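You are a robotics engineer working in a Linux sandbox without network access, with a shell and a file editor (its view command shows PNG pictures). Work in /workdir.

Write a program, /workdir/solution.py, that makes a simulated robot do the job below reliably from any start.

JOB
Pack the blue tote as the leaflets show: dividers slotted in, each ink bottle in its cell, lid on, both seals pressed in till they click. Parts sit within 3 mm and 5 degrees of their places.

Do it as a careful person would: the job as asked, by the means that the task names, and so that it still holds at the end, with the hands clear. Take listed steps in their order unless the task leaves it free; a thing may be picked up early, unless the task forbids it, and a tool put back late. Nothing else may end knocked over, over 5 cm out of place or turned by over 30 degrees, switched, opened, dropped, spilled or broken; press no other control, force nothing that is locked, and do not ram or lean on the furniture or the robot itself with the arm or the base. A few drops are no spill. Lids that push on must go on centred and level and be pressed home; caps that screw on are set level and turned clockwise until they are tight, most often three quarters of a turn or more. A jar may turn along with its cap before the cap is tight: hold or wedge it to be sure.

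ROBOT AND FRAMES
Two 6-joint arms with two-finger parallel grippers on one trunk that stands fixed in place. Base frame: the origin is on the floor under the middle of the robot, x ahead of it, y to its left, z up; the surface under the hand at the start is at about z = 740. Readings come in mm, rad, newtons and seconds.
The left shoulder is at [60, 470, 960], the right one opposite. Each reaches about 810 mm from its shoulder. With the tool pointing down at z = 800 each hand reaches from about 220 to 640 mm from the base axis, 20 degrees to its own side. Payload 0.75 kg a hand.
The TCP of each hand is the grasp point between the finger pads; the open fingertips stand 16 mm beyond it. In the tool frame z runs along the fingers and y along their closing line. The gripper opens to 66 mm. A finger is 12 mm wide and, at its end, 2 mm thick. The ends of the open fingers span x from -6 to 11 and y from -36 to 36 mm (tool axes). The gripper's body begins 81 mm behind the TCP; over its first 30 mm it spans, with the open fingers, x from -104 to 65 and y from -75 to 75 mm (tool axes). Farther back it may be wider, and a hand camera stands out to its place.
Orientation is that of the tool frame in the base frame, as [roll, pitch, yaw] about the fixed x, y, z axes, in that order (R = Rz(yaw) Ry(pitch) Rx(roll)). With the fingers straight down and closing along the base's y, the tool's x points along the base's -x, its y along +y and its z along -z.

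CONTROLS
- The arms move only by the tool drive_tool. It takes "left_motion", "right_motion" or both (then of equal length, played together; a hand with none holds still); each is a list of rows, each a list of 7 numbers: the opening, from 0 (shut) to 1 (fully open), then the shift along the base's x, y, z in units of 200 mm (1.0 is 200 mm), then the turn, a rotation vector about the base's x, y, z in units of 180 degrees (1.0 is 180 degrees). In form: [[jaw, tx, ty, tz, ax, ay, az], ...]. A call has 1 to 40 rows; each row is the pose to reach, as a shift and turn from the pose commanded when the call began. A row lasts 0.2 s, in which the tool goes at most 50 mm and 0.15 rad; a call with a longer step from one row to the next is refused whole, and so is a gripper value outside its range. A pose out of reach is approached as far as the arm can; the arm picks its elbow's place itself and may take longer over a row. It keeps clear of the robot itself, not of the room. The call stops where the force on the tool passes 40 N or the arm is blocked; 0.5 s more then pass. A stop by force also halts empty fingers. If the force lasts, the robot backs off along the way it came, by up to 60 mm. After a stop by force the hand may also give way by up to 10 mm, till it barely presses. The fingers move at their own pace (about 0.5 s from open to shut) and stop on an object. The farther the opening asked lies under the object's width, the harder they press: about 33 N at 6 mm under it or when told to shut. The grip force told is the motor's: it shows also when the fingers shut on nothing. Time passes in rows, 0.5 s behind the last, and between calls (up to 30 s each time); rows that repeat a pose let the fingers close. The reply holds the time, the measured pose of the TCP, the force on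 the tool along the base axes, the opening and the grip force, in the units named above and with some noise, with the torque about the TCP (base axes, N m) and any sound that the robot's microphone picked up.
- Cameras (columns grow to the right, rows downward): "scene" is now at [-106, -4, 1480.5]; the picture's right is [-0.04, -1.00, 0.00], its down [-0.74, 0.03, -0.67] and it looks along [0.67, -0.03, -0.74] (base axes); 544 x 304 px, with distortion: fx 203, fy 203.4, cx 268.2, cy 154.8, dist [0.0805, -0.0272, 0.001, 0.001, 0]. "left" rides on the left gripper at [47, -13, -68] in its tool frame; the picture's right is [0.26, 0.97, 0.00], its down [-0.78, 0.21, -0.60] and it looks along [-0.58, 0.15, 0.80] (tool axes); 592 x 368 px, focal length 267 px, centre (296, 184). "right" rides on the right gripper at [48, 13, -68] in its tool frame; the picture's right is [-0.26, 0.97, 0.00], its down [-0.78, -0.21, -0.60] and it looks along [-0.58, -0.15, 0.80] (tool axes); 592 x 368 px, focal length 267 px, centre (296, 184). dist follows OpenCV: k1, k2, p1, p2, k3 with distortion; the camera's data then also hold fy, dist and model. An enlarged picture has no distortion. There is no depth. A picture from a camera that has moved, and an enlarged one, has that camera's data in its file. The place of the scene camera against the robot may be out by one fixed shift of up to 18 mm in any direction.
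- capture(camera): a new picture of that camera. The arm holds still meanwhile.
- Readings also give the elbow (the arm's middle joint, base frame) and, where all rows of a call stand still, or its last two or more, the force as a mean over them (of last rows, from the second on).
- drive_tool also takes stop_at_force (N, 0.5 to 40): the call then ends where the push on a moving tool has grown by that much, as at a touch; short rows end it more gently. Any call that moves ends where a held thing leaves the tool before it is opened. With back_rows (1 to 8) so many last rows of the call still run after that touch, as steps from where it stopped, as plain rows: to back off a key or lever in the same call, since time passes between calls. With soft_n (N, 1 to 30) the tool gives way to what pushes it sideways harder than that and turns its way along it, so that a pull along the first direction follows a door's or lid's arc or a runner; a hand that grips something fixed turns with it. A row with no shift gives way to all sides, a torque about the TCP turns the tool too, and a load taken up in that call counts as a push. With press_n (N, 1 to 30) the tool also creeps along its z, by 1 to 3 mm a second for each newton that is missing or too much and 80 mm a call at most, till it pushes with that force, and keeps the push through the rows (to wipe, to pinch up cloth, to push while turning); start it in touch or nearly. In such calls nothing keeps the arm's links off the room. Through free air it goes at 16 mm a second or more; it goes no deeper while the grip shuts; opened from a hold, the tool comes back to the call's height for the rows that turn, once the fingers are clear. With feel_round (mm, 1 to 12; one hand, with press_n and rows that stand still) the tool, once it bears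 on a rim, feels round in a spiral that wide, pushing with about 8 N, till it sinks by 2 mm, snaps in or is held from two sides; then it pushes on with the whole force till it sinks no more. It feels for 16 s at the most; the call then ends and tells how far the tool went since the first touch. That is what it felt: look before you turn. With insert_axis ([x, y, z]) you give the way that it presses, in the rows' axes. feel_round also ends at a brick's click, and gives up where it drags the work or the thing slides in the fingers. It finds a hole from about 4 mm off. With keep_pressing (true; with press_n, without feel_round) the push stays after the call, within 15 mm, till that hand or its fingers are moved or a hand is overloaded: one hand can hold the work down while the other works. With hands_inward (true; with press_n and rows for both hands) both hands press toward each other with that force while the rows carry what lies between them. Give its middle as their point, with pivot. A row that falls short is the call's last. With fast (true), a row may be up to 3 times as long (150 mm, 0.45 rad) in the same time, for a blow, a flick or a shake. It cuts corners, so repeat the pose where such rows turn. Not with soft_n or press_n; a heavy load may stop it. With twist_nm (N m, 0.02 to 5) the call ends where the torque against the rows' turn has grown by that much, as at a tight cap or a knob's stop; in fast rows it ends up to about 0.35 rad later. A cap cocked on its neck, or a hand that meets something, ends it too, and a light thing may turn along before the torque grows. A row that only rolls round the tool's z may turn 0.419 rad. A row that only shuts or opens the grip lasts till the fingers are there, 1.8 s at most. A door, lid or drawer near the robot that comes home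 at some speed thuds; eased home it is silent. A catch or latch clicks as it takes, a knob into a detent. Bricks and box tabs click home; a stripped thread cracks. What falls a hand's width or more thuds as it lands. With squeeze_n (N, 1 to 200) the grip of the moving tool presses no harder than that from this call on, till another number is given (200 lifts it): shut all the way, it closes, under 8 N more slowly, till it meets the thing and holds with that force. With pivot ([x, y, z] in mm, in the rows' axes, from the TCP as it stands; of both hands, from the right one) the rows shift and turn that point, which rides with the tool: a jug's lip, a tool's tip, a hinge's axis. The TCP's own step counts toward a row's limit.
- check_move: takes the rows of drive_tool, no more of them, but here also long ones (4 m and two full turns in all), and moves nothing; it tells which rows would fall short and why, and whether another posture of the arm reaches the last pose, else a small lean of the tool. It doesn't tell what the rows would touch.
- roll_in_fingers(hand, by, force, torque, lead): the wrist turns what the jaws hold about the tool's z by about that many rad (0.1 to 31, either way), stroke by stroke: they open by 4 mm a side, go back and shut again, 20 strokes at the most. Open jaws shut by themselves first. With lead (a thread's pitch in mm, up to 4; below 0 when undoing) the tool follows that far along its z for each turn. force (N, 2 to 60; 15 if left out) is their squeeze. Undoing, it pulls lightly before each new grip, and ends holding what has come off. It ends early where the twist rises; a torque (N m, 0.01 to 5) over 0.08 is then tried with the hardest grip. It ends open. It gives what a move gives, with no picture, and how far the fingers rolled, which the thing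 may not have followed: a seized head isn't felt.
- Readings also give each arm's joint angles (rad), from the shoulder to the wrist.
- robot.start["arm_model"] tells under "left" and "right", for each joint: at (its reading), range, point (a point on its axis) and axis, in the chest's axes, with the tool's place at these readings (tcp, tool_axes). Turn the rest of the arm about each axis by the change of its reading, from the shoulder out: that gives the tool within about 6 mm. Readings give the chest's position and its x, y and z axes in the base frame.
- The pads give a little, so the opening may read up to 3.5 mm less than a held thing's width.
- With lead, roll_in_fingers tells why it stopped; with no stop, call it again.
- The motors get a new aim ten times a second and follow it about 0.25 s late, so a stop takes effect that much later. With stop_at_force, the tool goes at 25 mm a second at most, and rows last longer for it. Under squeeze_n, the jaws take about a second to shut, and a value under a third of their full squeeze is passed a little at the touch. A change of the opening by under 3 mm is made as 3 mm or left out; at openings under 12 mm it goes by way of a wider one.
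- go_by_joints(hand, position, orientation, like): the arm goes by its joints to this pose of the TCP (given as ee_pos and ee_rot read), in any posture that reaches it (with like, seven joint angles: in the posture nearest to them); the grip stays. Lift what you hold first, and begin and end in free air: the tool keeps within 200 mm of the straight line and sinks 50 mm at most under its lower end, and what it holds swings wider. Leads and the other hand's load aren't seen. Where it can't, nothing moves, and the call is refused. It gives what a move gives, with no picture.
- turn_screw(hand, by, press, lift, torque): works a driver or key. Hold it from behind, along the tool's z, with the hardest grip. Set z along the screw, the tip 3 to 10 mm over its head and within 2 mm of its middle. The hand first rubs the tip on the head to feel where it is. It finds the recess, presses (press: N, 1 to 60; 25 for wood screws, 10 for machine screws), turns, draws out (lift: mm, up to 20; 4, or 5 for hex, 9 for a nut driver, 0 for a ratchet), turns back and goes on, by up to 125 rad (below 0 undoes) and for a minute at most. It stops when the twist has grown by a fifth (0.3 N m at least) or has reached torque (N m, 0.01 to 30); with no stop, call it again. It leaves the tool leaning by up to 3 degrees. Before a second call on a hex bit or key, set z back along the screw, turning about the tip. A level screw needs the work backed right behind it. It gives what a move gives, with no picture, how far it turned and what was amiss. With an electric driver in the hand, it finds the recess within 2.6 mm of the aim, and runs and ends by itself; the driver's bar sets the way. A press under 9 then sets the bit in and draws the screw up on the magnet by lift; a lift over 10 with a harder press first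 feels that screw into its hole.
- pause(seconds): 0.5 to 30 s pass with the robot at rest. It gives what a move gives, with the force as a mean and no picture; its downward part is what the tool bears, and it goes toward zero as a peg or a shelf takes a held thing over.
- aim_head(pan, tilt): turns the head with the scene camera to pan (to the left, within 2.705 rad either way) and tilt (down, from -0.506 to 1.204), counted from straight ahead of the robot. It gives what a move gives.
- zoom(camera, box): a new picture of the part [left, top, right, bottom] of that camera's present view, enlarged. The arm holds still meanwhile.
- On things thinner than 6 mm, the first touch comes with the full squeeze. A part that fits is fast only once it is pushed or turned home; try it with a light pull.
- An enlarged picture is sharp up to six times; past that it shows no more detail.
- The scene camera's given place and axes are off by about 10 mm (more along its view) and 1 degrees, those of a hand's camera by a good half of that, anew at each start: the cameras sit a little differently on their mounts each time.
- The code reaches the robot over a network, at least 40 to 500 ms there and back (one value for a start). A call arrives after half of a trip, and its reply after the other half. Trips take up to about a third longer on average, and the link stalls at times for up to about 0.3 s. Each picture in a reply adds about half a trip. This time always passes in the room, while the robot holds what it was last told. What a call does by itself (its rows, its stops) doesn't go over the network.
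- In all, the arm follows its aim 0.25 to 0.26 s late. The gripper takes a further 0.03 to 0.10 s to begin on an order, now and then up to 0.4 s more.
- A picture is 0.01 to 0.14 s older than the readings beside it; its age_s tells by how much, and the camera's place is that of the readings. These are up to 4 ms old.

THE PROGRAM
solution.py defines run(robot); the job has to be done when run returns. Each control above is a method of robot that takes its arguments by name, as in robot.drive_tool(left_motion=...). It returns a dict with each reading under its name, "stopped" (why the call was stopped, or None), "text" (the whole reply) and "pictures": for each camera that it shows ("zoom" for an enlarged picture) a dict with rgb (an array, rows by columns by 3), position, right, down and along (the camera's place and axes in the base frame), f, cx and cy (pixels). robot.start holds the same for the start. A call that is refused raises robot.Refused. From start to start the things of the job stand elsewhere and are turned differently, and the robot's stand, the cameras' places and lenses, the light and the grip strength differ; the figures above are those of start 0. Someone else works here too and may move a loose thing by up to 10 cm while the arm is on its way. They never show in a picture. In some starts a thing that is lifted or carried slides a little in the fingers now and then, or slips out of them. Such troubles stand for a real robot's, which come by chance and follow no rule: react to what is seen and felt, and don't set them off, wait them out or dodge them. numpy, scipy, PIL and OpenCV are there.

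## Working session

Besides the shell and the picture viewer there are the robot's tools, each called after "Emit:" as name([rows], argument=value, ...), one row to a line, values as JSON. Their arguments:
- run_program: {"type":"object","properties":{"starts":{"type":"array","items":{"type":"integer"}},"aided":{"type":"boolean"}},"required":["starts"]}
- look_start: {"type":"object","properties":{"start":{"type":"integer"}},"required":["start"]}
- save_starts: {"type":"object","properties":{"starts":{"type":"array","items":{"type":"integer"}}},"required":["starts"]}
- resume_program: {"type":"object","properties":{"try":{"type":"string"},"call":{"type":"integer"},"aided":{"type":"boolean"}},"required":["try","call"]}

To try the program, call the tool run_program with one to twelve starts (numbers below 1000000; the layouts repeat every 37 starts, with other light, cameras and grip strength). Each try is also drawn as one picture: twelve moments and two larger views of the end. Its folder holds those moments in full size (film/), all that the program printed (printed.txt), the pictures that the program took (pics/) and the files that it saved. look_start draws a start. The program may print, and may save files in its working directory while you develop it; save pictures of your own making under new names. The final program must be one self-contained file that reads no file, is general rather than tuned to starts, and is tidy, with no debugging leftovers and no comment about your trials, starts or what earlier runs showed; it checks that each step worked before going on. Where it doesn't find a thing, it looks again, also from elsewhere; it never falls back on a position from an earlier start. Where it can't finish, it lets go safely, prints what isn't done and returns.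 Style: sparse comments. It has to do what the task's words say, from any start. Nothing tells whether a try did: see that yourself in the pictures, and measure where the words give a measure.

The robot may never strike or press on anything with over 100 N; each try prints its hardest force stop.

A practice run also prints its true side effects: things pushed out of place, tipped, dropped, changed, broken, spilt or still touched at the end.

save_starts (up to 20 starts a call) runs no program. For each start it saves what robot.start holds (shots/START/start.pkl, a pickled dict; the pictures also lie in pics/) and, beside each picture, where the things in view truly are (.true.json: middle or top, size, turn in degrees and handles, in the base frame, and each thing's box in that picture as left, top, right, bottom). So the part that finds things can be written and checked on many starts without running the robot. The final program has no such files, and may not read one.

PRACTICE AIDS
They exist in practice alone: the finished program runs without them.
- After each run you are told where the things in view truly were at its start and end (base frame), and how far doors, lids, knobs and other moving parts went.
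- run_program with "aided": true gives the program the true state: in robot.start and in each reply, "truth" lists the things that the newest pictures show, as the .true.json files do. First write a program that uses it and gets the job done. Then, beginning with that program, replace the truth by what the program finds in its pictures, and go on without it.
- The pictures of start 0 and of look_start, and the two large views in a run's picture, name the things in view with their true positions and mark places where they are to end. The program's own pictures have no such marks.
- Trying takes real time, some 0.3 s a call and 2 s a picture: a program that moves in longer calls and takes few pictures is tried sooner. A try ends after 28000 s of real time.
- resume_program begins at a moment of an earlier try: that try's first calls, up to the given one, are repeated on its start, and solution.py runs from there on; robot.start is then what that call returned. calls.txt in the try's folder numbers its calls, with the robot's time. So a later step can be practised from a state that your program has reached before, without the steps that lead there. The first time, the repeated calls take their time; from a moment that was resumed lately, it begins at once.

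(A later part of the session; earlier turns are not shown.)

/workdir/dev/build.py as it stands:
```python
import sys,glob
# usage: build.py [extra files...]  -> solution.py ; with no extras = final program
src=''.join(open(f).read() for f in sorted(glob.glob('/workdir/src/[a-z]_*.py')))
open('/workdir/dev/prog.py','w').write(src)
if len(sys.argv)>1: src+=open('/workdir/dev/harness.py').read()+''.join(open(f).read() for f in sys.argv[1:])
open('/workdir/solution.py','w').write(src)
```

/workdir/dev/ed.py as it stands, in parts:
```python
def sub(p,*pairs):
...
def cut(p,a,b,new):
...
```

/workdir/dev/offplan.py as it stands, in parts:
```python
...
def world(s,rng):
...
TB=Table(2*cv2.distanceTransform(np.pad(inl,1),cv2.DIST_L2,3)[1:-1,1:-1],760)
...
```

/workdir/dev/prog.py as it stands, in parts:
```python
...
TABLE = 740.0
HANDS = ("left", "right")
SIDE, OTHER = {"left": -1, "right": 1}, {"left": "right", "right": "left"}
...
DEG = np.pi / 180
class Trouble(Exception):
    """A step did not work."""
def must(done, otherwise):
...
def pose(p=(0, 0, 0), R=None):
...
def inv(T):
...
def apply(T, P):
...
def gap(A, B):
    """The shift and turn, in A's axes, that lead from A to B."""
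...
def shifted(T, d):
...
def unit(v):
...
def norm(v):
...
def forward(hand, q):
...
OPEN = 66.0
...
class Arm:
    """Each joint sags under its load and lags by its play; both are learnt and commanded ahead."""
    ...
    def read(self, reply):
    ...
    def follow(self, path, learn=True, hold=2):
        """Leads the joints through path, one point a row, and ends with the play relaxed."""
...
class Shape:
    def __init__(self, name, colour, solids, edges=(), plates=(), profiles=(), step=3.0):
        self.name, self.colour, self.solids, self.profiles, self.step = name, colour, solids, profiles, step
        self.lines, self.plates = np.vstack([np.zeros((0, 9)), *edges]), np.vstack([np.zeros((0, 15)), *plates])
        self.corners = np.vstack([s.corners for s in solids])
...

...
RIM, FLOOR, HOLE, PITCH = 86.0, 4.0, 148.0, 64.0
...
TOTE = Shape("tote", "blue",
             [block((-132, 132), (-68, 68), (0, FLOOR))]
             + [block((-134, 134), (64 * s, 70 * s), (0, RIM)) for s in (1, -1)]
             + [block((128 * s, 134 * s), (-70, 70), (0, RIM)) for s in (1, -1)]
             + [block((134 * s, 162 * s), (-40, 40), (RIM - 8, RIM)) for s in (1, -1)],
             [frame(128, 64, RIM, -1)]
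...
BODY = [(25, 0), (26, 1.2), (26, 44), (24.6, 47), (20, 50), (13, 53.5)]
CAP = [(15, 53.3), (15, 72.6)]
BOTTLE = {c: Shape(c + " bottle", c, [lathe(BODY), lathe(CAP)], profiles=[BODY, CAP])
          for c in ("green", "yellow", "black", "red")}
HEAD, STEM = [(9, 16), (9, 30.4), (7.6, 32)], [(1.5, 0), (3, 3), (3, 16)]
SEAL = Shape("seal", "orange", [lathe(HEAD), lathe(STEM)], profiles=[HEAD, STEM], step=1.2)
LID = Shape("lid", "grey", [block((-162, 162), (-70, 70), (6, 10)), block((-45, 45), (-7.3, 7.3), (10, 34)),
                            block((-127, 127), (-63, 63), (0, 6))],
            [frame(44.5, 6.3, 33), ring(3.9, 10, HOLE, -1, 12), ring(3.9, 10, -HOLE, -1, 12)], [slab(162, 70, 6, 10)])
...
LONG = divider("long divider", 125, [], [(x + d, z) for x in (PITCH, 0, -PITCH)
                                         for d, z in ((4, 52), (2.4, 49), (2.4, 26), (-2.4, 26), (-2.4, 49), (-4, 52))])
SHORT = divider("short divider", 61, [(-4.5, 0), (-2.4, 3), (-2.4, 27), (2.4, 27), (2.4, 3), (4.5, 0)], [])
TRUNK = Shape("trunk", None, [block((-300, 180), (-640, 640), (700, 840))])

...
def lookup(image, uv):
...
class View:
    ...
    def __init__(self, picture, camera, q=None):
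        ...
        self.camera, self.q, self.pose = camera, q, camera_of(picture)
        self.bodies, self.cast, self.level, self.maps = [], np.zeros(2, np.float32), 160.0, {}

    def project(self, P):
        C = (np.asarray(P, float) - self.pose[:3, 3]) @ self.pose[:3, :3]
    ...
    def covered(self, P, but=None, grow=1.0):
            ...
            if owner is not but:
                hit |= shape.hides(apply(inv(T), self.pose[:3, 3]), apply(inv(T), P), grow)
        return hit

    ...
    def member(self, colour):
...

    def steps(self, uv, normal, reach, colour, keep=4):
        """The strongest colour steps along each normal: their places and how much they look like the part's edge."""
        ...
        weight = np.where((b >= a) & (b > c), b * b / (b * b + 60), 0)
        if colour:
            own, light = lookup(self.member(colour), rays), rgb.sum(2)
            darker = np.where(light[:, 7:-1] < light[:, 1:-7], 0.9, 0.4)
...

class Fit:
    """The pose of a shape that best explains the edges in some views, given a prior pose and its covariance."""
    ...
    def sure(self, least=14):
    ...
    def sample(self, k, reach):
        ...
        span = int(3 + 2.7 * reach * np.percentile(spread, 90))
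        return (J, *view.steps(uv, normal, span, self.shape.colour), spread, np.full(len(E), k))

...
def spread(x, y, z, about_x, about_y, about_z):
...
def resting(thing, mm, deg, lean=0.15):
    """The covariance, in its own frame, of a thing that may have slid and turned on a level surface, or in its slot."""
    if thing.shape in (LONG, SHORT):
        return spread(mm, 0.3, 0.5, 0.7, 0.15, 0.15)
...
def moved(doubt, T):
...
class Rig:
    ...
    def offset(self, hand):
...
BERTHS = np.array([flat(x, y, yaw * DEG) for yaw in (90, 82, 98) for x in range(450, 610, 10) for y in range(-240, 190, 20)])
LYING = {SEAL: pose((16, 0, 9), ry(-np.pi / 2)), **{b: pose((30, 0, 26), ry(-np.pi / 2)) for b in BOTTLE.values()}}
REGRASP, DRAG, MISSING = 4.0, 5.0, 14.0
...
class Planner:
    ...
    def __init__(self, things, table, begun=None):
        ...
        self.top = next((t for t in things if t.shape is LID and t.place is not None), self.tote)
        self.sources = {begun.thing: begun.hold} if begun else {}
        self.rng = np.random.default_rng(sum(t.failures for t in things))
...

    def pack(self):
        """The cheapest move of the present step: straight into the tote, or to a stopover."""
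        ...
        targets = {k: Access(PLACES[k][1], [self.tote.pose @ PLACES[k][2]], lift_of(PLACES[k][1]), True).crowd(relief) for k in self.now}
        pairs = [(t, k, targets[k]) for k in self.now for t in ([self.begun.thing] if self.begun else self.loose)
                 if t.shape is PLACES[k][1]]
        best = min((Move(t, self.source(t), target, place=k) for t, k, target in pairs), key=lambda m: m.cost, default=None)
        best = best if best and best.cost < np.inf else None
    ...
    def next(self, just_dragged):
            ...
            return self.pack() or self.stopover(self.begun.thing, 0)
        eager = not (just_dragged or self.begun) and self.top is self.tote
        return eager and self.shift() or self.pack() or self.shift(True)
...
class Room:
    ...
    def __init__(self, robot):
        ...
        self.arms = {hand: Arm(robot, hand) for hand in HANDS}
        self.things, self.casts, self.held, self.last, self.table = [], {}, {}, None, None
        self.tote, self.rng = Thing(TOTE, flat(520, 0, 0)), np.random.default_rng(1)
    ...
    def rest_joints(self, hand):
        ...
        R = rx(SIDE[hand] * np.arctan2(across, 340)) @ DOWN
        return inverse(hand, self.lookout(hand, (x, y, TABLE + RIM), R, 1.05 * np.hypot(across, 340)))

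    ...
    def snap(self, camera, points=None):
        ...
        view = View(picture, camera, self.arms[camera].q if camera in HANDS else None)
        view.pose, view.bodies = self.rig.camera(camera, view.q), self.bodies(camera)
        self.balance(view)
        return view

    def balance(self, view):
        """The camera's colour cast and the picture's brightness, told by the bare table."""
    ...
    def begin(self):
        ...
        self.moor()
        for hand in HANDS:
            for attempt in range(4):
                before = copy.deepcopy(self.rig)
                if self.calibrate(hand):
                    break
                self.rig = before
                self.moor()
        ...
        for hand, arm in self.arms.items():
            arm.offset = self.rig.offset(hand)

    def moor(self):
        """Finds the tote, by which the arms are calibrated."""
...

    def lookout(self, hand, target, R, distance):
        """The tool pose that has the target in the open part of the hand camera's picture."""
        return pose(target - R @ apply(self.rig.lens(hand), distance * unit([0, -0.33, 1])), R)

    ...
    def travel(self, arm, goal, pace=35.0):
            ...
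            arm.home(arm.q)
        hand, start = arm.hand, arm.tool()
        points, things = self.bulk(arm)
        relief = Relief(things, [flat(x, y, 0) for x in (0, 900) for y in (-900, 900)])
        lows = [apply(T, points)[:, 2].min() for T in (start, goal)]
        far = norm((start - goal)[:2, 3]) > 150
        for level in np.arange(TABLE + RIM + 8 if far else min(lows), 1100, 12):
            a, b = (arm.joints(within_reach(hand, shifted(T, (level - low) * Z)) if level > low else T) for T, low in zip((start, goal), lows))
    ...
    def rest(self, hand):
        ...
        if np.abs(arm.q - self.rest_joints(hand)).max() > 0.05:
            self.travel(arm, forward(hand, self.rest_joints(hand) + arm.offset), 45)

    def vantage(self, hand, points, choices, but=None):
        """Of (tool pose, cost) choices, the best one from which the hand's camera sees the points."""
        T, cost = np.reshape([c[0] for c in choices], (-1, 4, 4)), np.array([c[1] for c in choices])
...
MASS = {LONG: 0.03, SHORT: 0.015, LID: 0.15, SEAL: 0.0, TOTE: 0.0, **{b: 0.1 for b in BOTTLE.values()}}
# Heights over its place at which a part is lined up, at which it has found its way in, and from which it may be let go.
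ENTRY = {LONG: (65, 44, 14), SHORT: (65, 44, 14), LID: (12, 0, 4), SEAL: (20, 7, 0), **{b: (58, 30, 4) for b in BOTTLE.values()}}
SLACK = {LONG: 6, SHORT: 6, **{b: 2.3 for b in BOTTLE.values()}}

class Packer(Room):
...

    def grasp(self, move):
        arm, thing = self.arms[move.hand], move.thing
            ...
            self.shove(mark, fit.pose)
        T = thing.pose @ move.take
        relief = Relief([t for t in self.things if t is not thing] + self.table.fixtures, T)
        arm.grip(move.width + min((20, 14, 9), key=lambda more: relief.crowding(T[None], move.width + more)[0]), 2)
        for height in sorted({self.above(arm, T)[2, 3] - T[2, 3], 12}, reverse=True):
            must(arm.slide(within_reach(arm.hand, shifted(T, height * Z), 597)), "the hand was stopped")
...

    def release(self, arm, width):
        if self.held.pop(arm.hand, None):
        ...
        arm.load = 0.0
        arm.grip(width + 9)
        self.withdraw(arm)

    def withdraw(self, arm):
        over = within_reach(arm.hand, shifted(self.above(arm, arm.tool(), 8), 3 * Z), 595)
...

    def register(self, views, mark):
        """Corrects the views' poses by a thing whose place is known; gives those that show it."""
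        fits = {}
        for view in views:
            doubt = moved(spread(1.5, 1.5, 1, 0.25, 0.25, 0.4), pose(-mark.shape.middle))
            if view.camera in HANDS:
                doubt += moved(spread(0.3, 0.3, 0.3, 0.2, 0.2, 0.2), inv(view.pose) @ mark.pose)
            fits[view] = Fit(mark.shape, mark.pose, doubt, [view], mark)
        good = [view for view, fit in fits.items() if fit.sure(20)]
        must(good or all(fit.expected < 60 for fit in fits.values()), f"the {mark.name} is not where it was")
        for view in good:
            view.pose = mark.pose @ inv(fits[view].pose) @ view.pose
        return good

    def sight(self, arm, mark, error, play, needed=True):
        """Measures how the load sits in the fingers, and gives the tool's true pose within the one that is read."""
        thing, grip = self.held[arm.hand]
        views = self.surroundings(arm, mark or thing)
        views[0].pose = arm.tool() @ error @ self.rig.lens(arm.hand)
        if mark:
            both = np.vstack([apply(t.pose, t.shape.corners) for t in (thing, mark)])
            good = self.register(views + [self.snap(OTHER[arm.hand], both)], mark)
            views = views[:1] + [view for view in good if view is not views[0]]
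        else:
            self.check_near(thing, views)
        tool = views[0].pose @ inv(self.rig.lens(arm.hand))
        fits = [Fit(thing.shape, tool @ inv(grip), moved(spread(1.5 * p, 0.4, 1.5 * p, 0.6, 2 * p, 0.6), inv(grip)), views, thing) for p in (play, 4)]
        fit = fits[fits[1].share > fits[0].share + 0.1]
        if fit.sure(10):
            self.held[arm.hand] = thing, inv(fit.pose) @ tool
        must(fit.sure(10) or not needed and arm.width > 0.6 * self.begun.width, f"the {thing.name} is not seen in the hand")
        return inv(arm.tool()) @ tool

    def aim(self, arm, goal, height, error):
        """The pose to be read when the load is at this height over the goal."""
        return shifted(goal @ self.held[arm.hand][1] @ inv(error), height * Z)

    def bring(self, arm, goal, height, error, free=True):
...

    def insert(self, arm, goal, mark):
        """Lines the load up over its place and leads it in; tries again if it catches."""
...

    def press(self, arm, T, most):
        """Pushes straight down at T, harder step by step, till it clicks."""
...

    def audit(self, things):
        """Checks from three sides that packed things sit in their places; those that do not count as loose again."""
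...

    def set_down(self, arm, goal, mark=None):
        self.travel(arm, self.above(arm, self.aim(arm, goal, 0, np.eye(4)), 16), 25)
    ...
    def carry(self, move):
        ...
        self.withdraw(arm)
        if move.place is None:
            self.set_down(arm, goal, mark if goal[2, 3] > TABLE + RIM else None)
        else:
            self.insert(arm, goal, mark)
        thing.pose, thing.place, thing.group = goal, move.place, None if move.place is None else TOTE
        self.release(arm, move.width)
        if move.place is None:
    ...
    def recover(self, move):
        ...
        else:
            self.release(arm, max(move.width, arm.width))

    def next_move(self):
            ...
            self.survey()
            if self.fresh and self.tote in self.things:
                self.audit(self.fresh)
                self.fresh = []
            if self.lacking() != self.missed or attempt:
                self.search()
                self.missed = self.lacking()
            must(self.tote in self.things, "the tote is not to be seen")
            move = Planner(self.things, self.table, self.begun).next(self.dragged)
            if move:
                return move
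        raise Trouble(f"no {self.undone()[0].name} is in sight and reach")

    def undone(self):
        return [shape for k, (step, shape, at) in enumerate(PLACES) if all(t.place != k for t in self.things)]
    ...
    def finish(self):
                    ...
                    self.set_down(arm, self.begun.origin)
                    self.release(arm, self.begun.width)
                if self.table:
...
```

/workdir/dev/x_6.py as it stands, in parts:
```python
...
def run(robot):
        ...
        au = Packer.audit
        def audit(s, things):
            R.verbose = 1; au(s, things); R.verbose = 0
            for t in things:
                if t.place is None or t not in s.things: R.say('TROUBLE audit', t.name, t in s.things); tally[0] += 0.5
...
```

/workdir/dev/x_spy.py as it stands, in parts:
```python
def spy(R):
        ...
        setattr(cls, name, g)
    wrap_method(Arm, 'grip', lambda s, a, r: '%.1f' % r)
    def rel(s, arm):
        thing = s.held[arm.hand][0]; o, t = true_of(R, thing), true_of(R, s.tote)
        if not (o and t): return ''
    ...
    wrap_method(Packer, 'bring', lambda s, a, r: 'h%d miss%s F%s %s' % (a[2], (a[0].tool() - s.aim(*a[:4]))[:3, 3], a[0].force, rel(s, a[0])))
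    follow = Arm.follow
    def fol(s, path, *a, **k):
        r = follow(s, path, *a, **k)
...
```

View /workdir/dev/m.png

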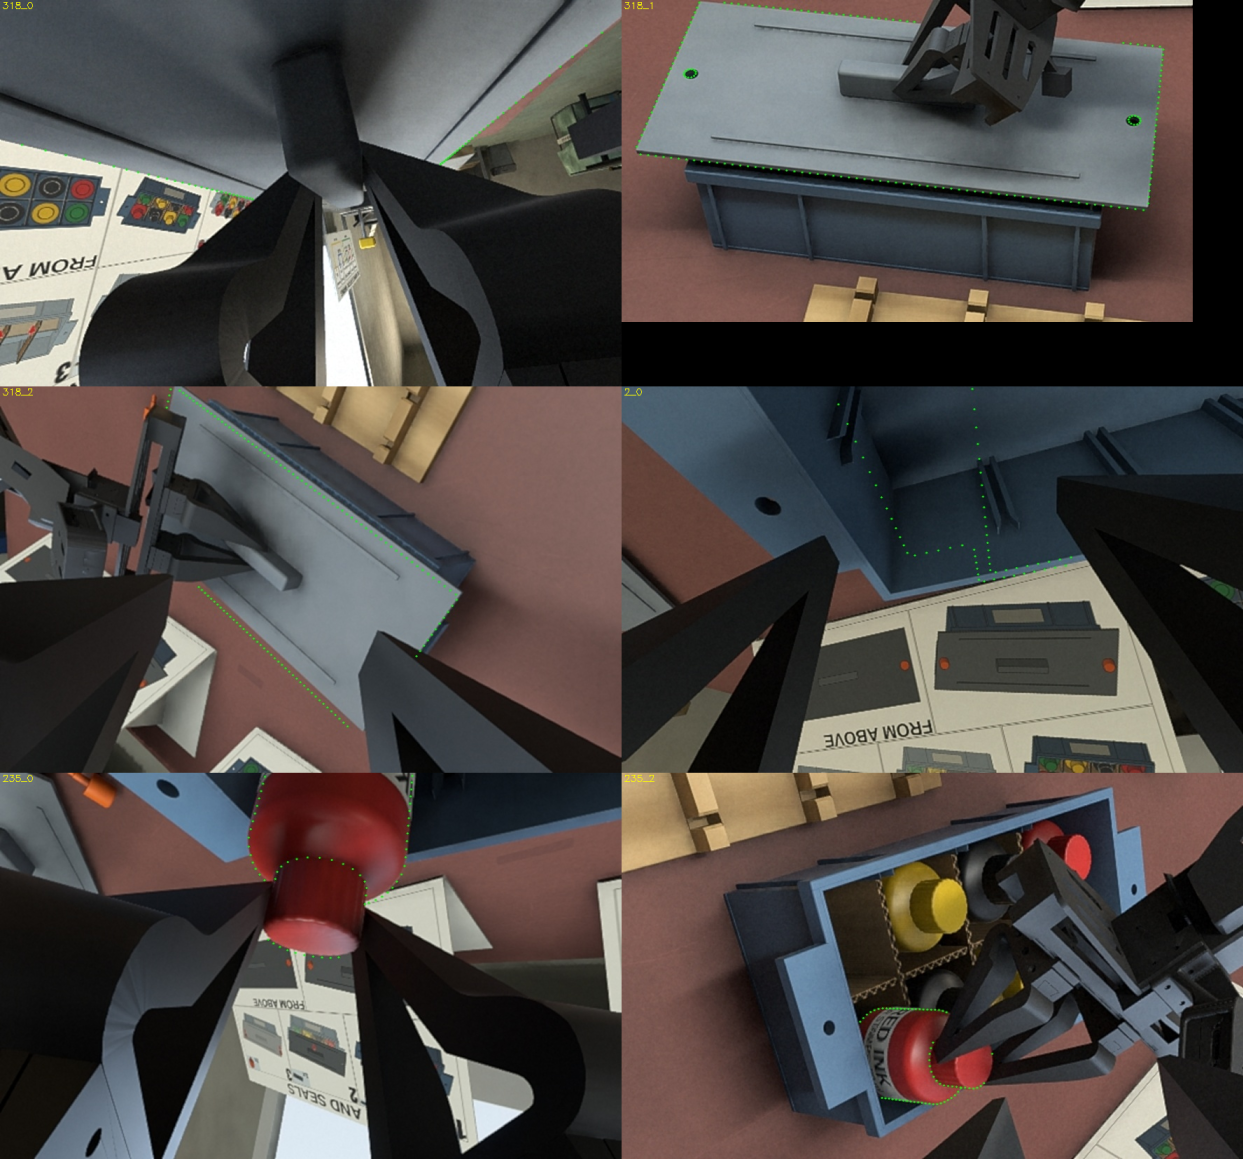

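```bash
cd /workdir; cat > /tmp/e4.py <<'EOF'
import sys; sys.path.insert(0,'/workdir/dev')
from ed import *
sub('src/c_shapes.py',
 ('''profiles=(), step=3.0):
        self.name, self.colour, self.solids, self.profiles, self.step = name, colour, solids, profiles, step
''','''profiles=(), step=3.0, label=None):
        self.name, self.colour, self.solids, self.profiles, self.step = name, colour, solids, profiles, step
        self.tints = [c for c in (colour, label) if c]
'''),
 ('profiles=[BODY, CAP])','profiles=[BODY, CAP], label="grey")'),
 ('''HEAD, STEM =''','''BOTTLES = tuple(BOTTLE.values())
HEAD, STEM ='''),
 ('''TRUNK = Shape''','''DIVIDERS = (LONG, SHORT)
TRUNK = Shape'''))
for f in ('d_see','e_plan','f_room','g_work'):
    p='/workdir/src/%s.py'%f; s=open(p).read(); s=s.replace('BOTTLE.values()','BOTTLES').replace('in (LONG, SHORT)','in DIVIDERS'); open(p,'w').write(s)
sub('src/d_see.py',
 ('def steps(self, uv, normal, reach, colour, keep=4):','def steps(self, uv, normal, reach, tints, keep=4):'),
 ('''        if colour:
            own, light = lookup(self.member(colour), rays), rgb.sum(2)''','''        if tints:
            own, light = np.max([lookup(self.member(colour), rays) for colour in tints], 0), rgb.sum(2)'''),
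 ('span, self.shape.colour)','span, self.shape.tints)'),
 ('''        self.bodies, self.cast, self.level, self.maps = [], np.zeros(2, np.float32), 160.0, {}
''','''        self.bodies, self.cast, self.level, self.maps = [], np.zeros(2, np.float32), 160.0, {}
        self.vague, self.trimmed = [], False
'''),
 ('''apply(inv(T), P), grow)
        return hit''','''apply(inv(T), P), grow + 4 * (owner in self.vague))
        return hit'''))
sub('src/f_room.py',
 ('self.last, self.table = [], {}, {}, None, None','self.trims, self.last, self.table = [], {}, {}, {}, None, None'),
 ('''        view.pose, view.bodies = self.rig.camera(camera, view.q), self.bodies(camera)
''','''        view.pose, view.bodies = self.rig.camera(camera, view.q), self.bodies(camera)
        view.vague = [thing for thing, grip in self.held.values()]
        if camera in self.trims:
            view.pose, view.trimmed = self.trims[camera] @ view.pose, True
'''),
 ('''R, 1.05 * np.hypot(across, 340)))''','''R, 1.05 * np.hypot(across, 340), 0.4))'''),
 ('def lookout(self, hand, target, R, distance):','def lookout(self, hand, target, R, distance, up=0.33):'),
 ('unit([0, -0.33, 1])','unit([0, -up, 1])'),
 ('''        for level in np.arange(TABLE + RIM + 8 if far else min(lows), 1100, 12):''','''        for level in np.arange(TABLE + RIM + 8 if far else min(lows + [1000]), 1100, 12):'''),
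 ('''        hand, start = arm.hand, arm.tool()
''','''        hand, start = arm.hand, arm.tool()
        self.trims.pop(hand, None)
'''),
 ('''            self.travel(arm, forward(hand, self.rest_joints(hand) + arm.offset), 45)
''','''            self.travel(arm, forward(hand, self.rest_joints(hand) + arm.offset), 45)
        if hand not in self.held and arm.jaw < OPEN:
            arm.grip(OPEN, 3)
'''),
 ('''        for hand in HANDS:
            self.rest(hand)
        views = self.overview()
        if self.last is None:
            self.measure_table(views)
''','''        for hand in HANDS:
            self.rest(hand)
        self.trims = {}
        views = self.overview()
'''),
 ('''            arm.offset = self.rig.offset(hand)
''','''            arm.offset = self.rig.offset(hand)
        self.measure_table(self.overview())
'''))
cut('src/g_work.py','    def register(self','    def aim(self','''    def register(self, views, mark):
        """Corrects the views' poses by a thing whose place is known; gives those that can be relied on."""
        fits = {}
        for view in views:
            doubt = spread(1.2, 1.2, 0.3, 0.05, 0.05, 0.3) if view.trimmed else spread(1.5, 1.5, 1, 0.25, 0.25, 0.4)
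            doubt = moved(doubt, pose(-mark.shape.middle))
            if view.camera in HANDS and not view.trimmed:
                doubt += moved(spread(0.3, 0.3, 0.3, 0.2, 0.2, 0.2), inv(view.pose) @ mark.pose)
            fits[view] = Fit(mark.shape, mark.pose, doubt, [view], mark)
        good = [view for view, fit in fits.items() if fit.sure(20)]
        must(good or all(fit.expected < 60 for fit in fits.values()), f"the {mark.name} is not where it was")
        for view in good:
            view.pose = mark.pose @ inv(fits[view].pose) @ view.pose
        return [view for view in views if view in good or view.trimmed]

    def sight(self, arm, mark, error, play, needed=True):
        """Measures how the load sits in the fingers, and gives the tool's true pose within the one that is read."""
        thing, grip = self.held[arm.hand]
        views = self.surroundings(arm, mark or thing)
        own = views[0]
        own.pose = arm.tool() @ error @ self.rig.lens(arm.hand)
        if mark:
            both = np.vstack([apply(t.pose, t.shape.corners) for t in (thing, mark)])
            views = self.register(views + [self.snap(OTHER[arm.hand], both)], mark)
        else:
            self.check_near(thing, views)
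        tool, fits = own.pose @ inv(self.rig.lens(arm.hand)), []
        for mm, deg in ((1.5 * play, play * (0.15 if thing.shape in BOTTLES else 1.5)), (6, 8)):
            doubt = spread(mm, 0.4, mm, min(deg, 0.6), deg, min(deg, 0.6)) + (own not in views) * spread(2, 2, 2, 0.5, 0.5, 0.5)
            fits.append(Fit(thing.shape, tool @ inv(grip), moved(doubt, inv(grip)), views, thing))
        fit = fits[fits[1].share > fits[0].share + 0.1]
        if fit.sure(10):
            self.held[arm.hand] = thing, inv(fit.pose) @ tool
        must(fit.sure(10) or not needed and arm.width > 0.6 * self.begun.width, f"the {thing.name} is not seen in the hand")
        return inv(arm.tool()) @ tool

''')
cut('src/g_work.py','    def insert(self','    def press','''    def entered(self, arm, goal, error):
        """Whether the load stands straight in the mouth of its place."""
        thing, grip = self.held[arm.hand]
        off = inv(goal) @ arm.tool() @ error @ inv(grip)
        return norm(off[:2, 3]) < 3 and off[2, 3] < ENTRY[thing.shape][1] + 4.5 and norm(off[:2, 2]) < 4 * DEG

    def lower(self, arm, goal, mark, error):
        """Leads the load in; tells whether it may be let go. A divider that binds in the fingers slides home by itself."""
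        thing = self.held[arm.hand][0]
        inside = ENTRY[thing.shape][1]
        if thing.shape in BOTTLES:
            return self.bring(arm, goal, inside, error) < 5 and self.bring(arm, goal, 1.5, error) < 4
        if not self.entered(arm, goal, error):
            self.bring(arm, goal, inside, error, False)
        error = self.sight(arm, mark, error, 0.5, False)
        if not self.entered(arm, goal, error):
            return False
        if thing.shape not in DIVIDERS:
            self.press(arm, self.aim(arm, goal, 0, error), 55 if thing.shape is SEAL else 20)
            return thing.shape is LID or arm.snapped
        for height in (32, 21, 11, 2):
            if self.aim(arm, goal, height, error)[2, 3] < arm.tool()[2, 3]:
                if self.bring(arm, goal, height, error, False) > 5 + 5 * min(thing.failures, 2):
                    break
        return arm.follow([arm.q] * 2, learn=False)

    def insert(self, arm, goal, mark):
        """Lines the load up over its place and leads it in; tries again if it catches."""
        thing, error = self.held[arm.hand][0], np.eye(4)
        arm.snapped = False
        if thing.shape in DIVIDERS and self.entered(arm, goal, error) and self.lower(arm, goal, mark, error):
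            return
        self.withdraw(arm)
        T, mouth = self.aim(arm, goal, 0, error), ENTRY[thing.shape][0]
        clear = max(mouth, self.above(arm, T)[2, 3] - T[2, 3])
        self.travel(arm, shifted(T, clear * Z), 25)
        for attempt in range(3):
            error = self.sight(arm, mark, error, 1)
            if clear > mouth + 10:
                self.bring(arm, goal, clear, error)
            self.bring(arm, goal, mouth, error)
            error = self.sight(arm, mark, error, 0.6)
            self.bring(arm, goal, mouth, error)
            if self.lower(arm, goal, mark, error):
                return
            self.bring(arm, goal, clear, error, False)
        raise Trouble(f"the {thing.name} does not go in")

''')
cut('src/g_work.py','    def audit(self','    def set_down','''    def audit(self):
        """Ties the resting cameras to the tote, and checks that what was last packed sits in its place."""
        top = self.top()
        views = self.register([self.close_up(top, camera) for camera in ("scene",) + HANDS if camera not in self.held], top)
        self.trims = {view.camera: view.pose @ inv(self.rig.camera(view.camera, view.q)) for view in views}
        for thing in self.fresh:
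            T, middle = thing.pose, thing.shape.middle
            wide = spread(2, 1, 14, 1, 4, 1) if thing.shape in DIVIDERS else spread(5, 5, 3, 3, 3, 1)
            fits = [Fit(thing.shape, T, moved(doubt, pose(-middle)), views, thing) for doubt in (spread(1.5, 1.5, 0.4, 0.2, 0.2, 0.2), wide)]
            fit = fits[fits[1].share > fits[0].share + 0.1]
            miss = norm(apply(fit.pose, middle) - apply(T, middle))
            if fit.share > 0.5 and (miss > SLACK[thing.shape] or norm(gap(T, fit.pose)[3:5]) > 4 * DEG):
                thing.pose, thing.place, thing.group = fit.pose, None, None
                thing.failures += 1
            elif fit.share < 0.5 and self.coverage(thing, T, views) < 0.2:
                self.things.remove(thing)
            else:
                thing.failures = 0
        self.fresh = []

''')
sub('src/g_work.py',
 ('''# Heights over its place at which a part is lined up, at which it has found its way in, and from which it may be let go.
ENTRY = {LONG: (65, 44, 14), SHORT: (65, 44, 14), LID: (12, 0, 4), SEAL: (20, 7, 0), **{b: (58, 30, 4) for b in BOTTLES}}
SLACK = {LONG: 6, SHORT: 6, **{b: 2.3 for b in BOTTLES}}''','''# The heights over its place at which a part is lined up and at which it has found its way in.
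ENTRY = {LONG: (65, 43), SHORT: (65, 43), LID: (12, 0), SEAL: (20, 7), **{b: (58, 25) for b in BOTTLES}}
SLACK = {LONG: 4, SHORT: 4, **{b: 2.2 for b in BOTTLES}}'''),
 ('''        self.withdraw(arm)
        if move.place is None:
            self.set_down(''','''        if move.place is None:
            self.withdraw(arm)
            self.set_down('''),
 ('''            if self.fresh and self.tote in self.things:
                self.audit(self.fresh)
                self.fresh = []
            if self.lacking() != self.missed or attempt:
                self.search()
                self.missed = self.lacking()
            must(self.tote in self.things, "the tote is not to be seen")
            move = Planner(self.things, self.table, self.begun).next(self.dragged)
            if move:
                return move
''','''            if self.lacking() != self.missed or attempt:
                self.search()
                self.missed = self.lacking()
            with contextlib.suppress(Trouble):
                must(self.tote in self.things, "the tote is not to be seen")
                self.audit()
                move = Planner(self.things, self.table, self.begun).next(self.dragged)
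                if move:
                    return move
'''),
 ('''        arm.grip(width + 9)
''','''        T = arm.tool()
        relief = Relief([t for t in self.things if t is not thing] + self.table.fixtures, T)
        arm.grip(width + min((18, 13, 9), key=lambda more: relief.crowding(T[None], width + more)[0]))
'''),
 ('def release(self, arm, width):','def release(self, arm, thing, width):'),
 ('self.release(arm, move.width)','self.release(arm, move.thing, move.width)'),
 ('self.release(arm, max(move.width, arm.width))','self.release(arm, move.thing, max(move.width, arm.width - 9))'),
 ('self.release(arm, self.begun.width)','self.release(arm, self.begun.thing, self.begun.width)'),
 ('''        T = thing.pose @ move.take
        relief = Relief([t for t in self.things if t is not thing] + self.table.fixtures, T)
        arm.grip(move.width + min((20, 14, 9), key=lambda more: relief.crowding(T[None], move.width + more)[0]), 2)
''','''        T = thing.pose @ move.take
        arm.grip(self.opening(thing, T, move.width), 2)
'''),
 ('''        T = arm.tool()
        relief = Relief([t for t in self.things if t is not thing] + self.table.fixtures, T)
        arm.grip(width + min((18, 13, 9), key=lambda more: relief.crowding(T[None], width + more)[0]))
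''','''        arm.grip(self.opening(thing, arm.tool(), width))
'''),
 ('''    def grasp(self, move):''','''    def opening(self, thing, T, width):
        """How wide the fingers may open round the thing at the tool pose T."""
        relief = Relief([t for t in self.things if t is not thing] + self.table.fixtures, T)
        costs = {width + more: relief.crowding(T[None], width + more)[0] for more in (9, 14, 20)}
        return max(w for w, cost in costs.items() if cost <= costs[width + 9] < np.inf or w == width + 9)

    def grasp(self, move):'''))
sub('src/e_plan.py',
 ('''        pairs = [(t, k, targets[k]) for k in self.now for t in ([self.begun.thing] if self.begun else self.loose)
                 if t.shape is PLACES[k][1]]
''','''        pairs = [(t, k, targets[k]) for k in self.now for t in ([self.begun.thing] if self.begun else self.strays or self.loose)
                 if t.shape is PLACES[k][1] and not any(self.blocks(s, k) for s in self.strays if s is not t)]
        pairs = [(t, k, target) for t, k, target in pairs if not self.begun and self.blocks(t, k)] or pairs
'''),
 ('''    def pack(self):''','''    def blocks(self, thing, k):
        """Whether the thing is in or over place k."""
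        P = apply(inv(self.tote.pose @ PLACES[k][2]) @ thing.pose, thing.shape.core)[:, :2]
        return (np.abs(P) < PLACES[k][1].corners.max(0)[:2] + 3).all(1).mean() > 0.15

    def pack(self):'''),
 ('''        self.sources = {''','''        self.strays = [t for t in self.loose if t in self.things and self.top is self.tote and self.blocks(t, len(PLACES) - 3)]
        self.sources = {'''),
 ('''        eager = not''','''        if self.strays and not self.begun:
            return self.pack() or self.stopover(self.strays[0], 0)
        eager = not'''))
sub('dev/x_6.py',("""        def audit(s, things):
            R.verbose = 1; au(s, things); R.verbose = 0
""","""        def audit(s):
            things = s.fresh
            R.verbose = 1; au(s); R.verbose = 0
"""))
sub('dev/x_spy.py',("""    wrap_method(Arm, 'grip', lambda s, a, r: '%.1f' % r)
    def rel(s, arm):
        thing = s.held[arm.hand][0]; o, t""","""    wrap_method(Arm, 'grip', lambda s, a, r: '%.1f %s' % (r, rel(last[0], s) if last[0] and a[0] else ''))
    last = [None, None]
    def rel(s, arm):
        if arm.hand in s.held: last[:] = s, s.held[arm.hand][0]
        thing = last[1]
        if not thing or thing.place is None and arm.hand not in s.held: return ''
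        o, t"""),("    follow = Arm.follow\n","    wrap_method(Packer, 'withdraw', lambda s, a, r: rel(s, a[0]))\n    follow = Arm.follow\n"))
EOF
python /tmp/e4.py; python dev/build.py; python -m pyflakes dev/prog.py 2>&1 | head; cat > /tmp/t2.py <<'EOF'
import sys; sys.path.insert(0,'/workdir/dev')
from draw import *
from offplan import world,TB
T=world(0,np.random.default_rng(0)); tote=[t for t in T if t.shape is TOTE][0]
for t in T:
    if t.shape is LONG: t.pose=tote.pose@PLACES[0][2]; t.place=0; t.group=TOTE
s=[t for t in T if t.shape is SHORT][0]; s.pose=shifted(tote.pose@PLACES[3][2],26*Z)
P=Planner(T,TB); m=P.next(False); print(P.strays,m.thing is s,m.place,m.cost, gap(m.goal@m.leave@inv(m.take),s.pose))
b=[t for t in T if t.shape is BOTTLE['red']][0]; b.pose=shifted(tote.pose@PLACES[4][2],0*Z); s.pose=tote.pose@PLACES[3][2]; s.place=3
P=Planner(T,TB); m=P.next(False); print(P.strays,m.thing is b,m.place,m.cost,m.goal[:3,3])
EOF
python /tmp/t2.py
```

```text
python3.13: No module named pyflakes
[<prog.Thing object at 0x7f3c146a57b0>] True 3 0.7496322871881479 [ 0.  0. 26.  0.  0.  0.]
[<prog.Thing object at 0x7f3c14697650>] True None 5.26763438320944 [450.  60. 740.]
```

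```bash
cd /workdir; python dev/build.py dev/x_common.py dev/x_spy.py dev/x_6.py; cat > dev/names.py <<'EOF'
"""undefined global names and unused definitions in a built program"""
import ast,builtins,sys,re
src=open(sys.argv[1] if len(sys.argv)>1 else '/workdir/solution.py').read(); t=ast.parse(src)
stored={n.id for n in ast.walk(t) if isinstance(n,ast.Name) and not isinstance(n.ctx,ast.Load)}|{n.name for n in ast.walk(t) if isinstance(n,(ast.FunctionDef,ast.ClassDef,ast.ExceptHandler))}|{n.arg for n in ast.walk(t) if isinstance(n,ast.arg)}|{(a.asname or a.name) for n in ast.walk(t) if isinstance(n,(ast.Import,ast.ImportFrom)) for a in n.names}
print('undefined',{n.id for n in ast.walk(t) if isinstance(n,ast.Name) and n.id not in stored and not hasattr(builtins,n.id)})
print('unused',[n for n in stored if n and len(re.findall(r'\b%s\b'%n,src))==1 and not n.startswith('__')])
EOF
python dev/names.py
```

```text
undefined set()
unused ['persistent_load', 'cube', 'copyreg', 'persistent_id', 'rc', 'compare']
```

Emit:
run_program(starts=[148,149,168,172,179], aided=true)

```text
start 148: the program ran to its end; ended at 2087 s after 1167 calls; force stops 0; side effects: none; picture: runs/028_start148/film.png
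truly, at the start (base frame, mm): blue tote middle [548.0, -141.0, 783.0], turned -97.0 degrees; long divider middle [391.0, -121.0, 774.0], turned -92.0 degrees; short divider middle [358.0, -42.0, 774.0], turned -92.0 degrees; short divider middle [352.0, -198.0, 774.0], turned -92.0 degrees; short divider middle [322.0, -40.0, 774.0], turned -92.0 degrees; red ink bottle middle [389.0, 167.0, 776.0], turned 71.0 degrees; black ink bottle middle [535.0, 186.0, 776.0], turned 91.0 degrees; yellow ink bottle middle [679.0, 159.0, 776.0], turned 86.0 degrees; green ink bottle middle [584.0, 110.0, 776.0], turned 177.0 degrees; green ink bottle middle [380.0, 298.0, 776.0], turned -160.0 degrees; yellow ink bottle middle [299.0, 243.0, 776.0], turned -89.0 degrees; black ink bottle middle [533.0, 292.0, 776.0], turned -73.0 degrees; red ink bottle middle [504.0, 108.0, 776.0], turned -13.0 degrees; grey tote lid middle [512.0, -552.0, 757.0], turned -149.0 degrees; orange seal middle [637.0, -353.0, 749.0], turned 12.0 degrees; orange seal middle [430.0, -330.0, 749.0], turned -75.0 degrees
truly, at the end (base frame, mm): blue tote middle [513.0, 74.0, 783.0], turned -99.0 degrees; grey tote lid middle [512.0, 75.0, 837.0], turned -99.0 degrees; orange seal middle [489.0, -71.0, 830.0], turned -52.0 degrees; orange seal middle [536.0, 219.0, 830.0], turned 84.0 degrees; seal holder middle [365.0, -355.0, 751.0], turned -90.0 degrees; divider rack middle [355.0, -120.0, 751.0], turned -92.0 degrees
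trying again: the hand does not get round the yellow bottle
undone 0

start 149: the program ran to its end; ended at 2503 s after 1329 calls; force stops 1, the hardest at 40 N; side effects: tote seal0 is still touched; picture: runs/028_start149/film.png
truly, at the start (base frame, mm): blue tote middle [540.0, -50.0, 783.0], turned -90.0 degrees; long divider middle [420.0, 31.0, 774.0], turned -93.0 degrees; short divider middle [388.0, 111.0, 774.0], turned -93.0 degrees; short divider middle [380.0, -45.0, 774.0], turned -93.0 degrees; short divider middle [352.0, 113.0, 774.0], turned -93.0 degrees; red ink bottle middle [519.0, 309.0, 776.0], turned 166.0 degrees; black ink bottle middle [495.0, 202.0, 776.0], turned -90.0 degrees; yellow ink bottle middle [660.0, 37.0, 776.0], turned 164.0 degrees; green ink bottle middle [426.0, 300.0, 776.0], turned -40.0 degrees; green ink bottle middle [332.0, 412.0, 776.0], turned 168.0 degrees; yellow ink bottle middle [338.0, 240.0, 776.0], turned -126.0 degrees; black ink bottle middle [608.0, 293.0, 776.0], turned 151.0 degrees; red ink bottle middle [570.0, 184.0, 776.0], turned -83.0 degrees; grey tote lid middle [467.0, -401.0, 757.0], turned 3.0 degrees; orange seal middle [347.0, -148.0, 749.0], turned -8.0 degrees; orange seal middle [575.0, -263.0, 749.0], turned 80.0 degrees
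truly, at the end (base frame, mm): blue tote middle [527.0, -2.0, 783.0], turned -99.0 degrees; grey tote lid middle [526.0, -3.0, 837.0], turned -99.0 degrees; orange seal middle [554.0, 141.0, 895.0], turned 101.0 degrees; orange seal middle [504.0, -147.0, 830.0], turned -50.0 degrees; divider rack middle [382.0, 33.0, 751.0], turned -93.0 degrees; leaflet middle [816.0, 217.0, 873.0], turned -88.0 degrees; seal holder middle [365.0, -255.0, 751.0], turned -90.0 degrees
trying again: the arm was stopped
trying again: the seal does not go in
trying again: the seal does not go in
abort

start 168: the program ran to its end; ended at 1874 s after 1114 calls; force stops 0; side effects: none; picture: runs/028_start168/film.png
truly, at the start (base frame, mm): blue tote middle [564.0, 1.0, 783.0], turned 75.0 degrees; long divider middle [397.0, -20.0, 774.0], turned -98.0 degrees; short divider middle [372.0, 63.0, 774.0], turned -98.0 degrees; short divider middle [351.0, -92.0, 774.0], turned -98.0 degrees; short divider middle [337.0, 67.0, 774.0], turned -98.0 degrees; red ink bottle middle [661.0, 261.0, 776.0], turned -109.0 degrees; black ink bottle middle [332.0, 283.0, 776.0], turned -60.0 degrees; yellow ink bottle middle [507.0, 253.0, 776.0], turned 168.0 degrees; green ink bottle middle [419.0, 337.0, 776.0], turned -91.0 degrees; green ink bottle middle [466.0, 415.0, 776.0], turned -97.0 degrees; yellow ink bottle middle [428.0, 494.0, 776.0], turned 22.0 degrees; black ink bottle middle [578.0, 344.0, 776.0], turned 4.0 degrees; red ink bottle middle [420.0, 234.0, 776.0], turned 9.0 degrees; grey tote lid middle [438.0, -439.0, 757.0], turned -71.0 degrees; orange seal middle [645.0, -206.0, 749.0], turned -160.0 degrees; orange seal middle [471.0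, -235.0, 749.0], turned -5.0 degrees
truly, at the end (base frame, mm): blue tote middle [512.0, 64.0, 783.0], turned 83.0 degrees; grey tote lid middle [512.0, 64.0, 837.0], turned -97.0 degrees; orange seal middle [494.0, -82.0, 830.0], turned -80.0 degrees; orange seal middle [529.0, 210.0, 830.0], turned 6.0 degrees; seal holder middle [365.0, -205.0, 751.0], turned -90.0 degrees
undone 0

start 172: the program ran to its end; ended at 1800 s after 1132 calls; force stops 0; side effects: none; picture: runs/028_start172/film.png
truly, at the start (base frame, mm): blue tote middle [560.0, -27.0, 783.0], turned -88.0 degrees; long divider middle [406.0, -54.0, 774.0], turned -100.0 degrees; short divider middle [384.0, 29.0, 774.0], turned -100.0 degrees; short divider middle [356.0, -124.0, 774.0], turned -100.0 degrees; short divider middle [349.0, 36.0, 774.0], turned -100.0 degrees; red ink bottle middle [468.0, 355.0, 776.0], turned -165.0 degrees; black ink bottle middle [383.0, 189.0, 776.0], turned -44.0 degrees; yellow ink bottle middle [681.0, 61.0, 776.0], turned -3.0 degrees; green ink bottle middle [332.0, 319.0, 776.0], turned 101.0 degrees; green ink bottle middle [526.0, 185.0, 776.0], turned -90.0 degrees; yellow ink bottle middle [546.0, 365.0, 776.0], turned -169.0 degrees; black ink bottle middle [641.0, 225.0, 776.0], turned 104.0 degrees; red ink bottle middle [515.0, 271.0, 776.0], turned -69.0 degrees; grey tote lid middle [492.0, -408.0, 757.0], turned -1.0 degrees; orange seal middle [465.0, -257.0, 749.0], turned -68.0 degrees; orange seal middle [292.0, -317.0, 749.0], turned 117.0 degrees
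truly, at the end (base frame, mm): blue tote middle [527.0, 61.0, 783.0], turned -97.0 degrees; grey tote lid middle [526.0, 60.0, 837.0], turned -97.0 degrees; orange seal middle [508.0, -85.0, 830.0], turned -80.0 degrees; orange seal middle [545.0, 207.0, 830.0], turned 38.0 degrees; seal holder middle [365.0, -255.0, 751.0], turned -90.0 degrees
undone 0

start 179: the program ran to its end; ended at 2490 s after 1514 calls; force stops 0; side effects: none; picture: runs/028_start179/film.png
truly, at the start (base frame, mm): blue tote middle [577.0, -2.0, 783.0], turned -93.0 degrees; long divider middle [442.0, 26.0, 774.0], turned -87.0 degrees; short divider middle [402.0, 101.0, 774.0], turned -87.0 degrees; short divider middle [411.0, -54.0, 774.0], turned -87.0 degrees; short divider middle [366.0, 99.0, 774.0], turned -87.0 degrees; red ink bottle middle [613.0, 298.0, 776.0], turned 28.0 degrees; black ink bottle middle [572.0, 389.0, 776.0], turned 106.0 degrees; yellow ink bottle middle [671.0, 218.0, 776.0], turned -173.0 degrees; green ink bottle middle [448.0, 451.0, 776.0], turned -122.0 degrees; green ink bottle middle [520.0, 240.0, 776.0], turned 143.0 degrees; yellow ink bottle middle [400.0, 356.0, 776.0], turned -142.0 degrees; black ink bottle middle [694.0, 363.0, 776.0], turned 86.0 degrees; red ink bottle middle [391.0, 231.0, 776.0], turned 102.0 degrees; grey tote lid middle [541.0, -441.0, 757.0], turned -28.0 degrees; orange seal middle [411.0, -179.0, 749.0], turned 152.0 degrees; orange seal middle [379.0, -268.0, 749.0], turned 107.0 degrees
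truly, at the end (base frame, mm): blue tote middle [548.0, -212.0, 783.0], turned -89.0 degrees; grey tote lid middle [548.0, -213.0, 837.0], turned -89.0 degrees; orange seal middle [411.0, -179.0, 749.0], turned 152.0 degrees; orange seal middle [552.0, -359.0, 830.0], turned -75.0 degrees; seal holder middle [415.0, -205.0, 751.0], turned -90.0 degrees
stopped: no lid is in sight and reach
undone 2
```

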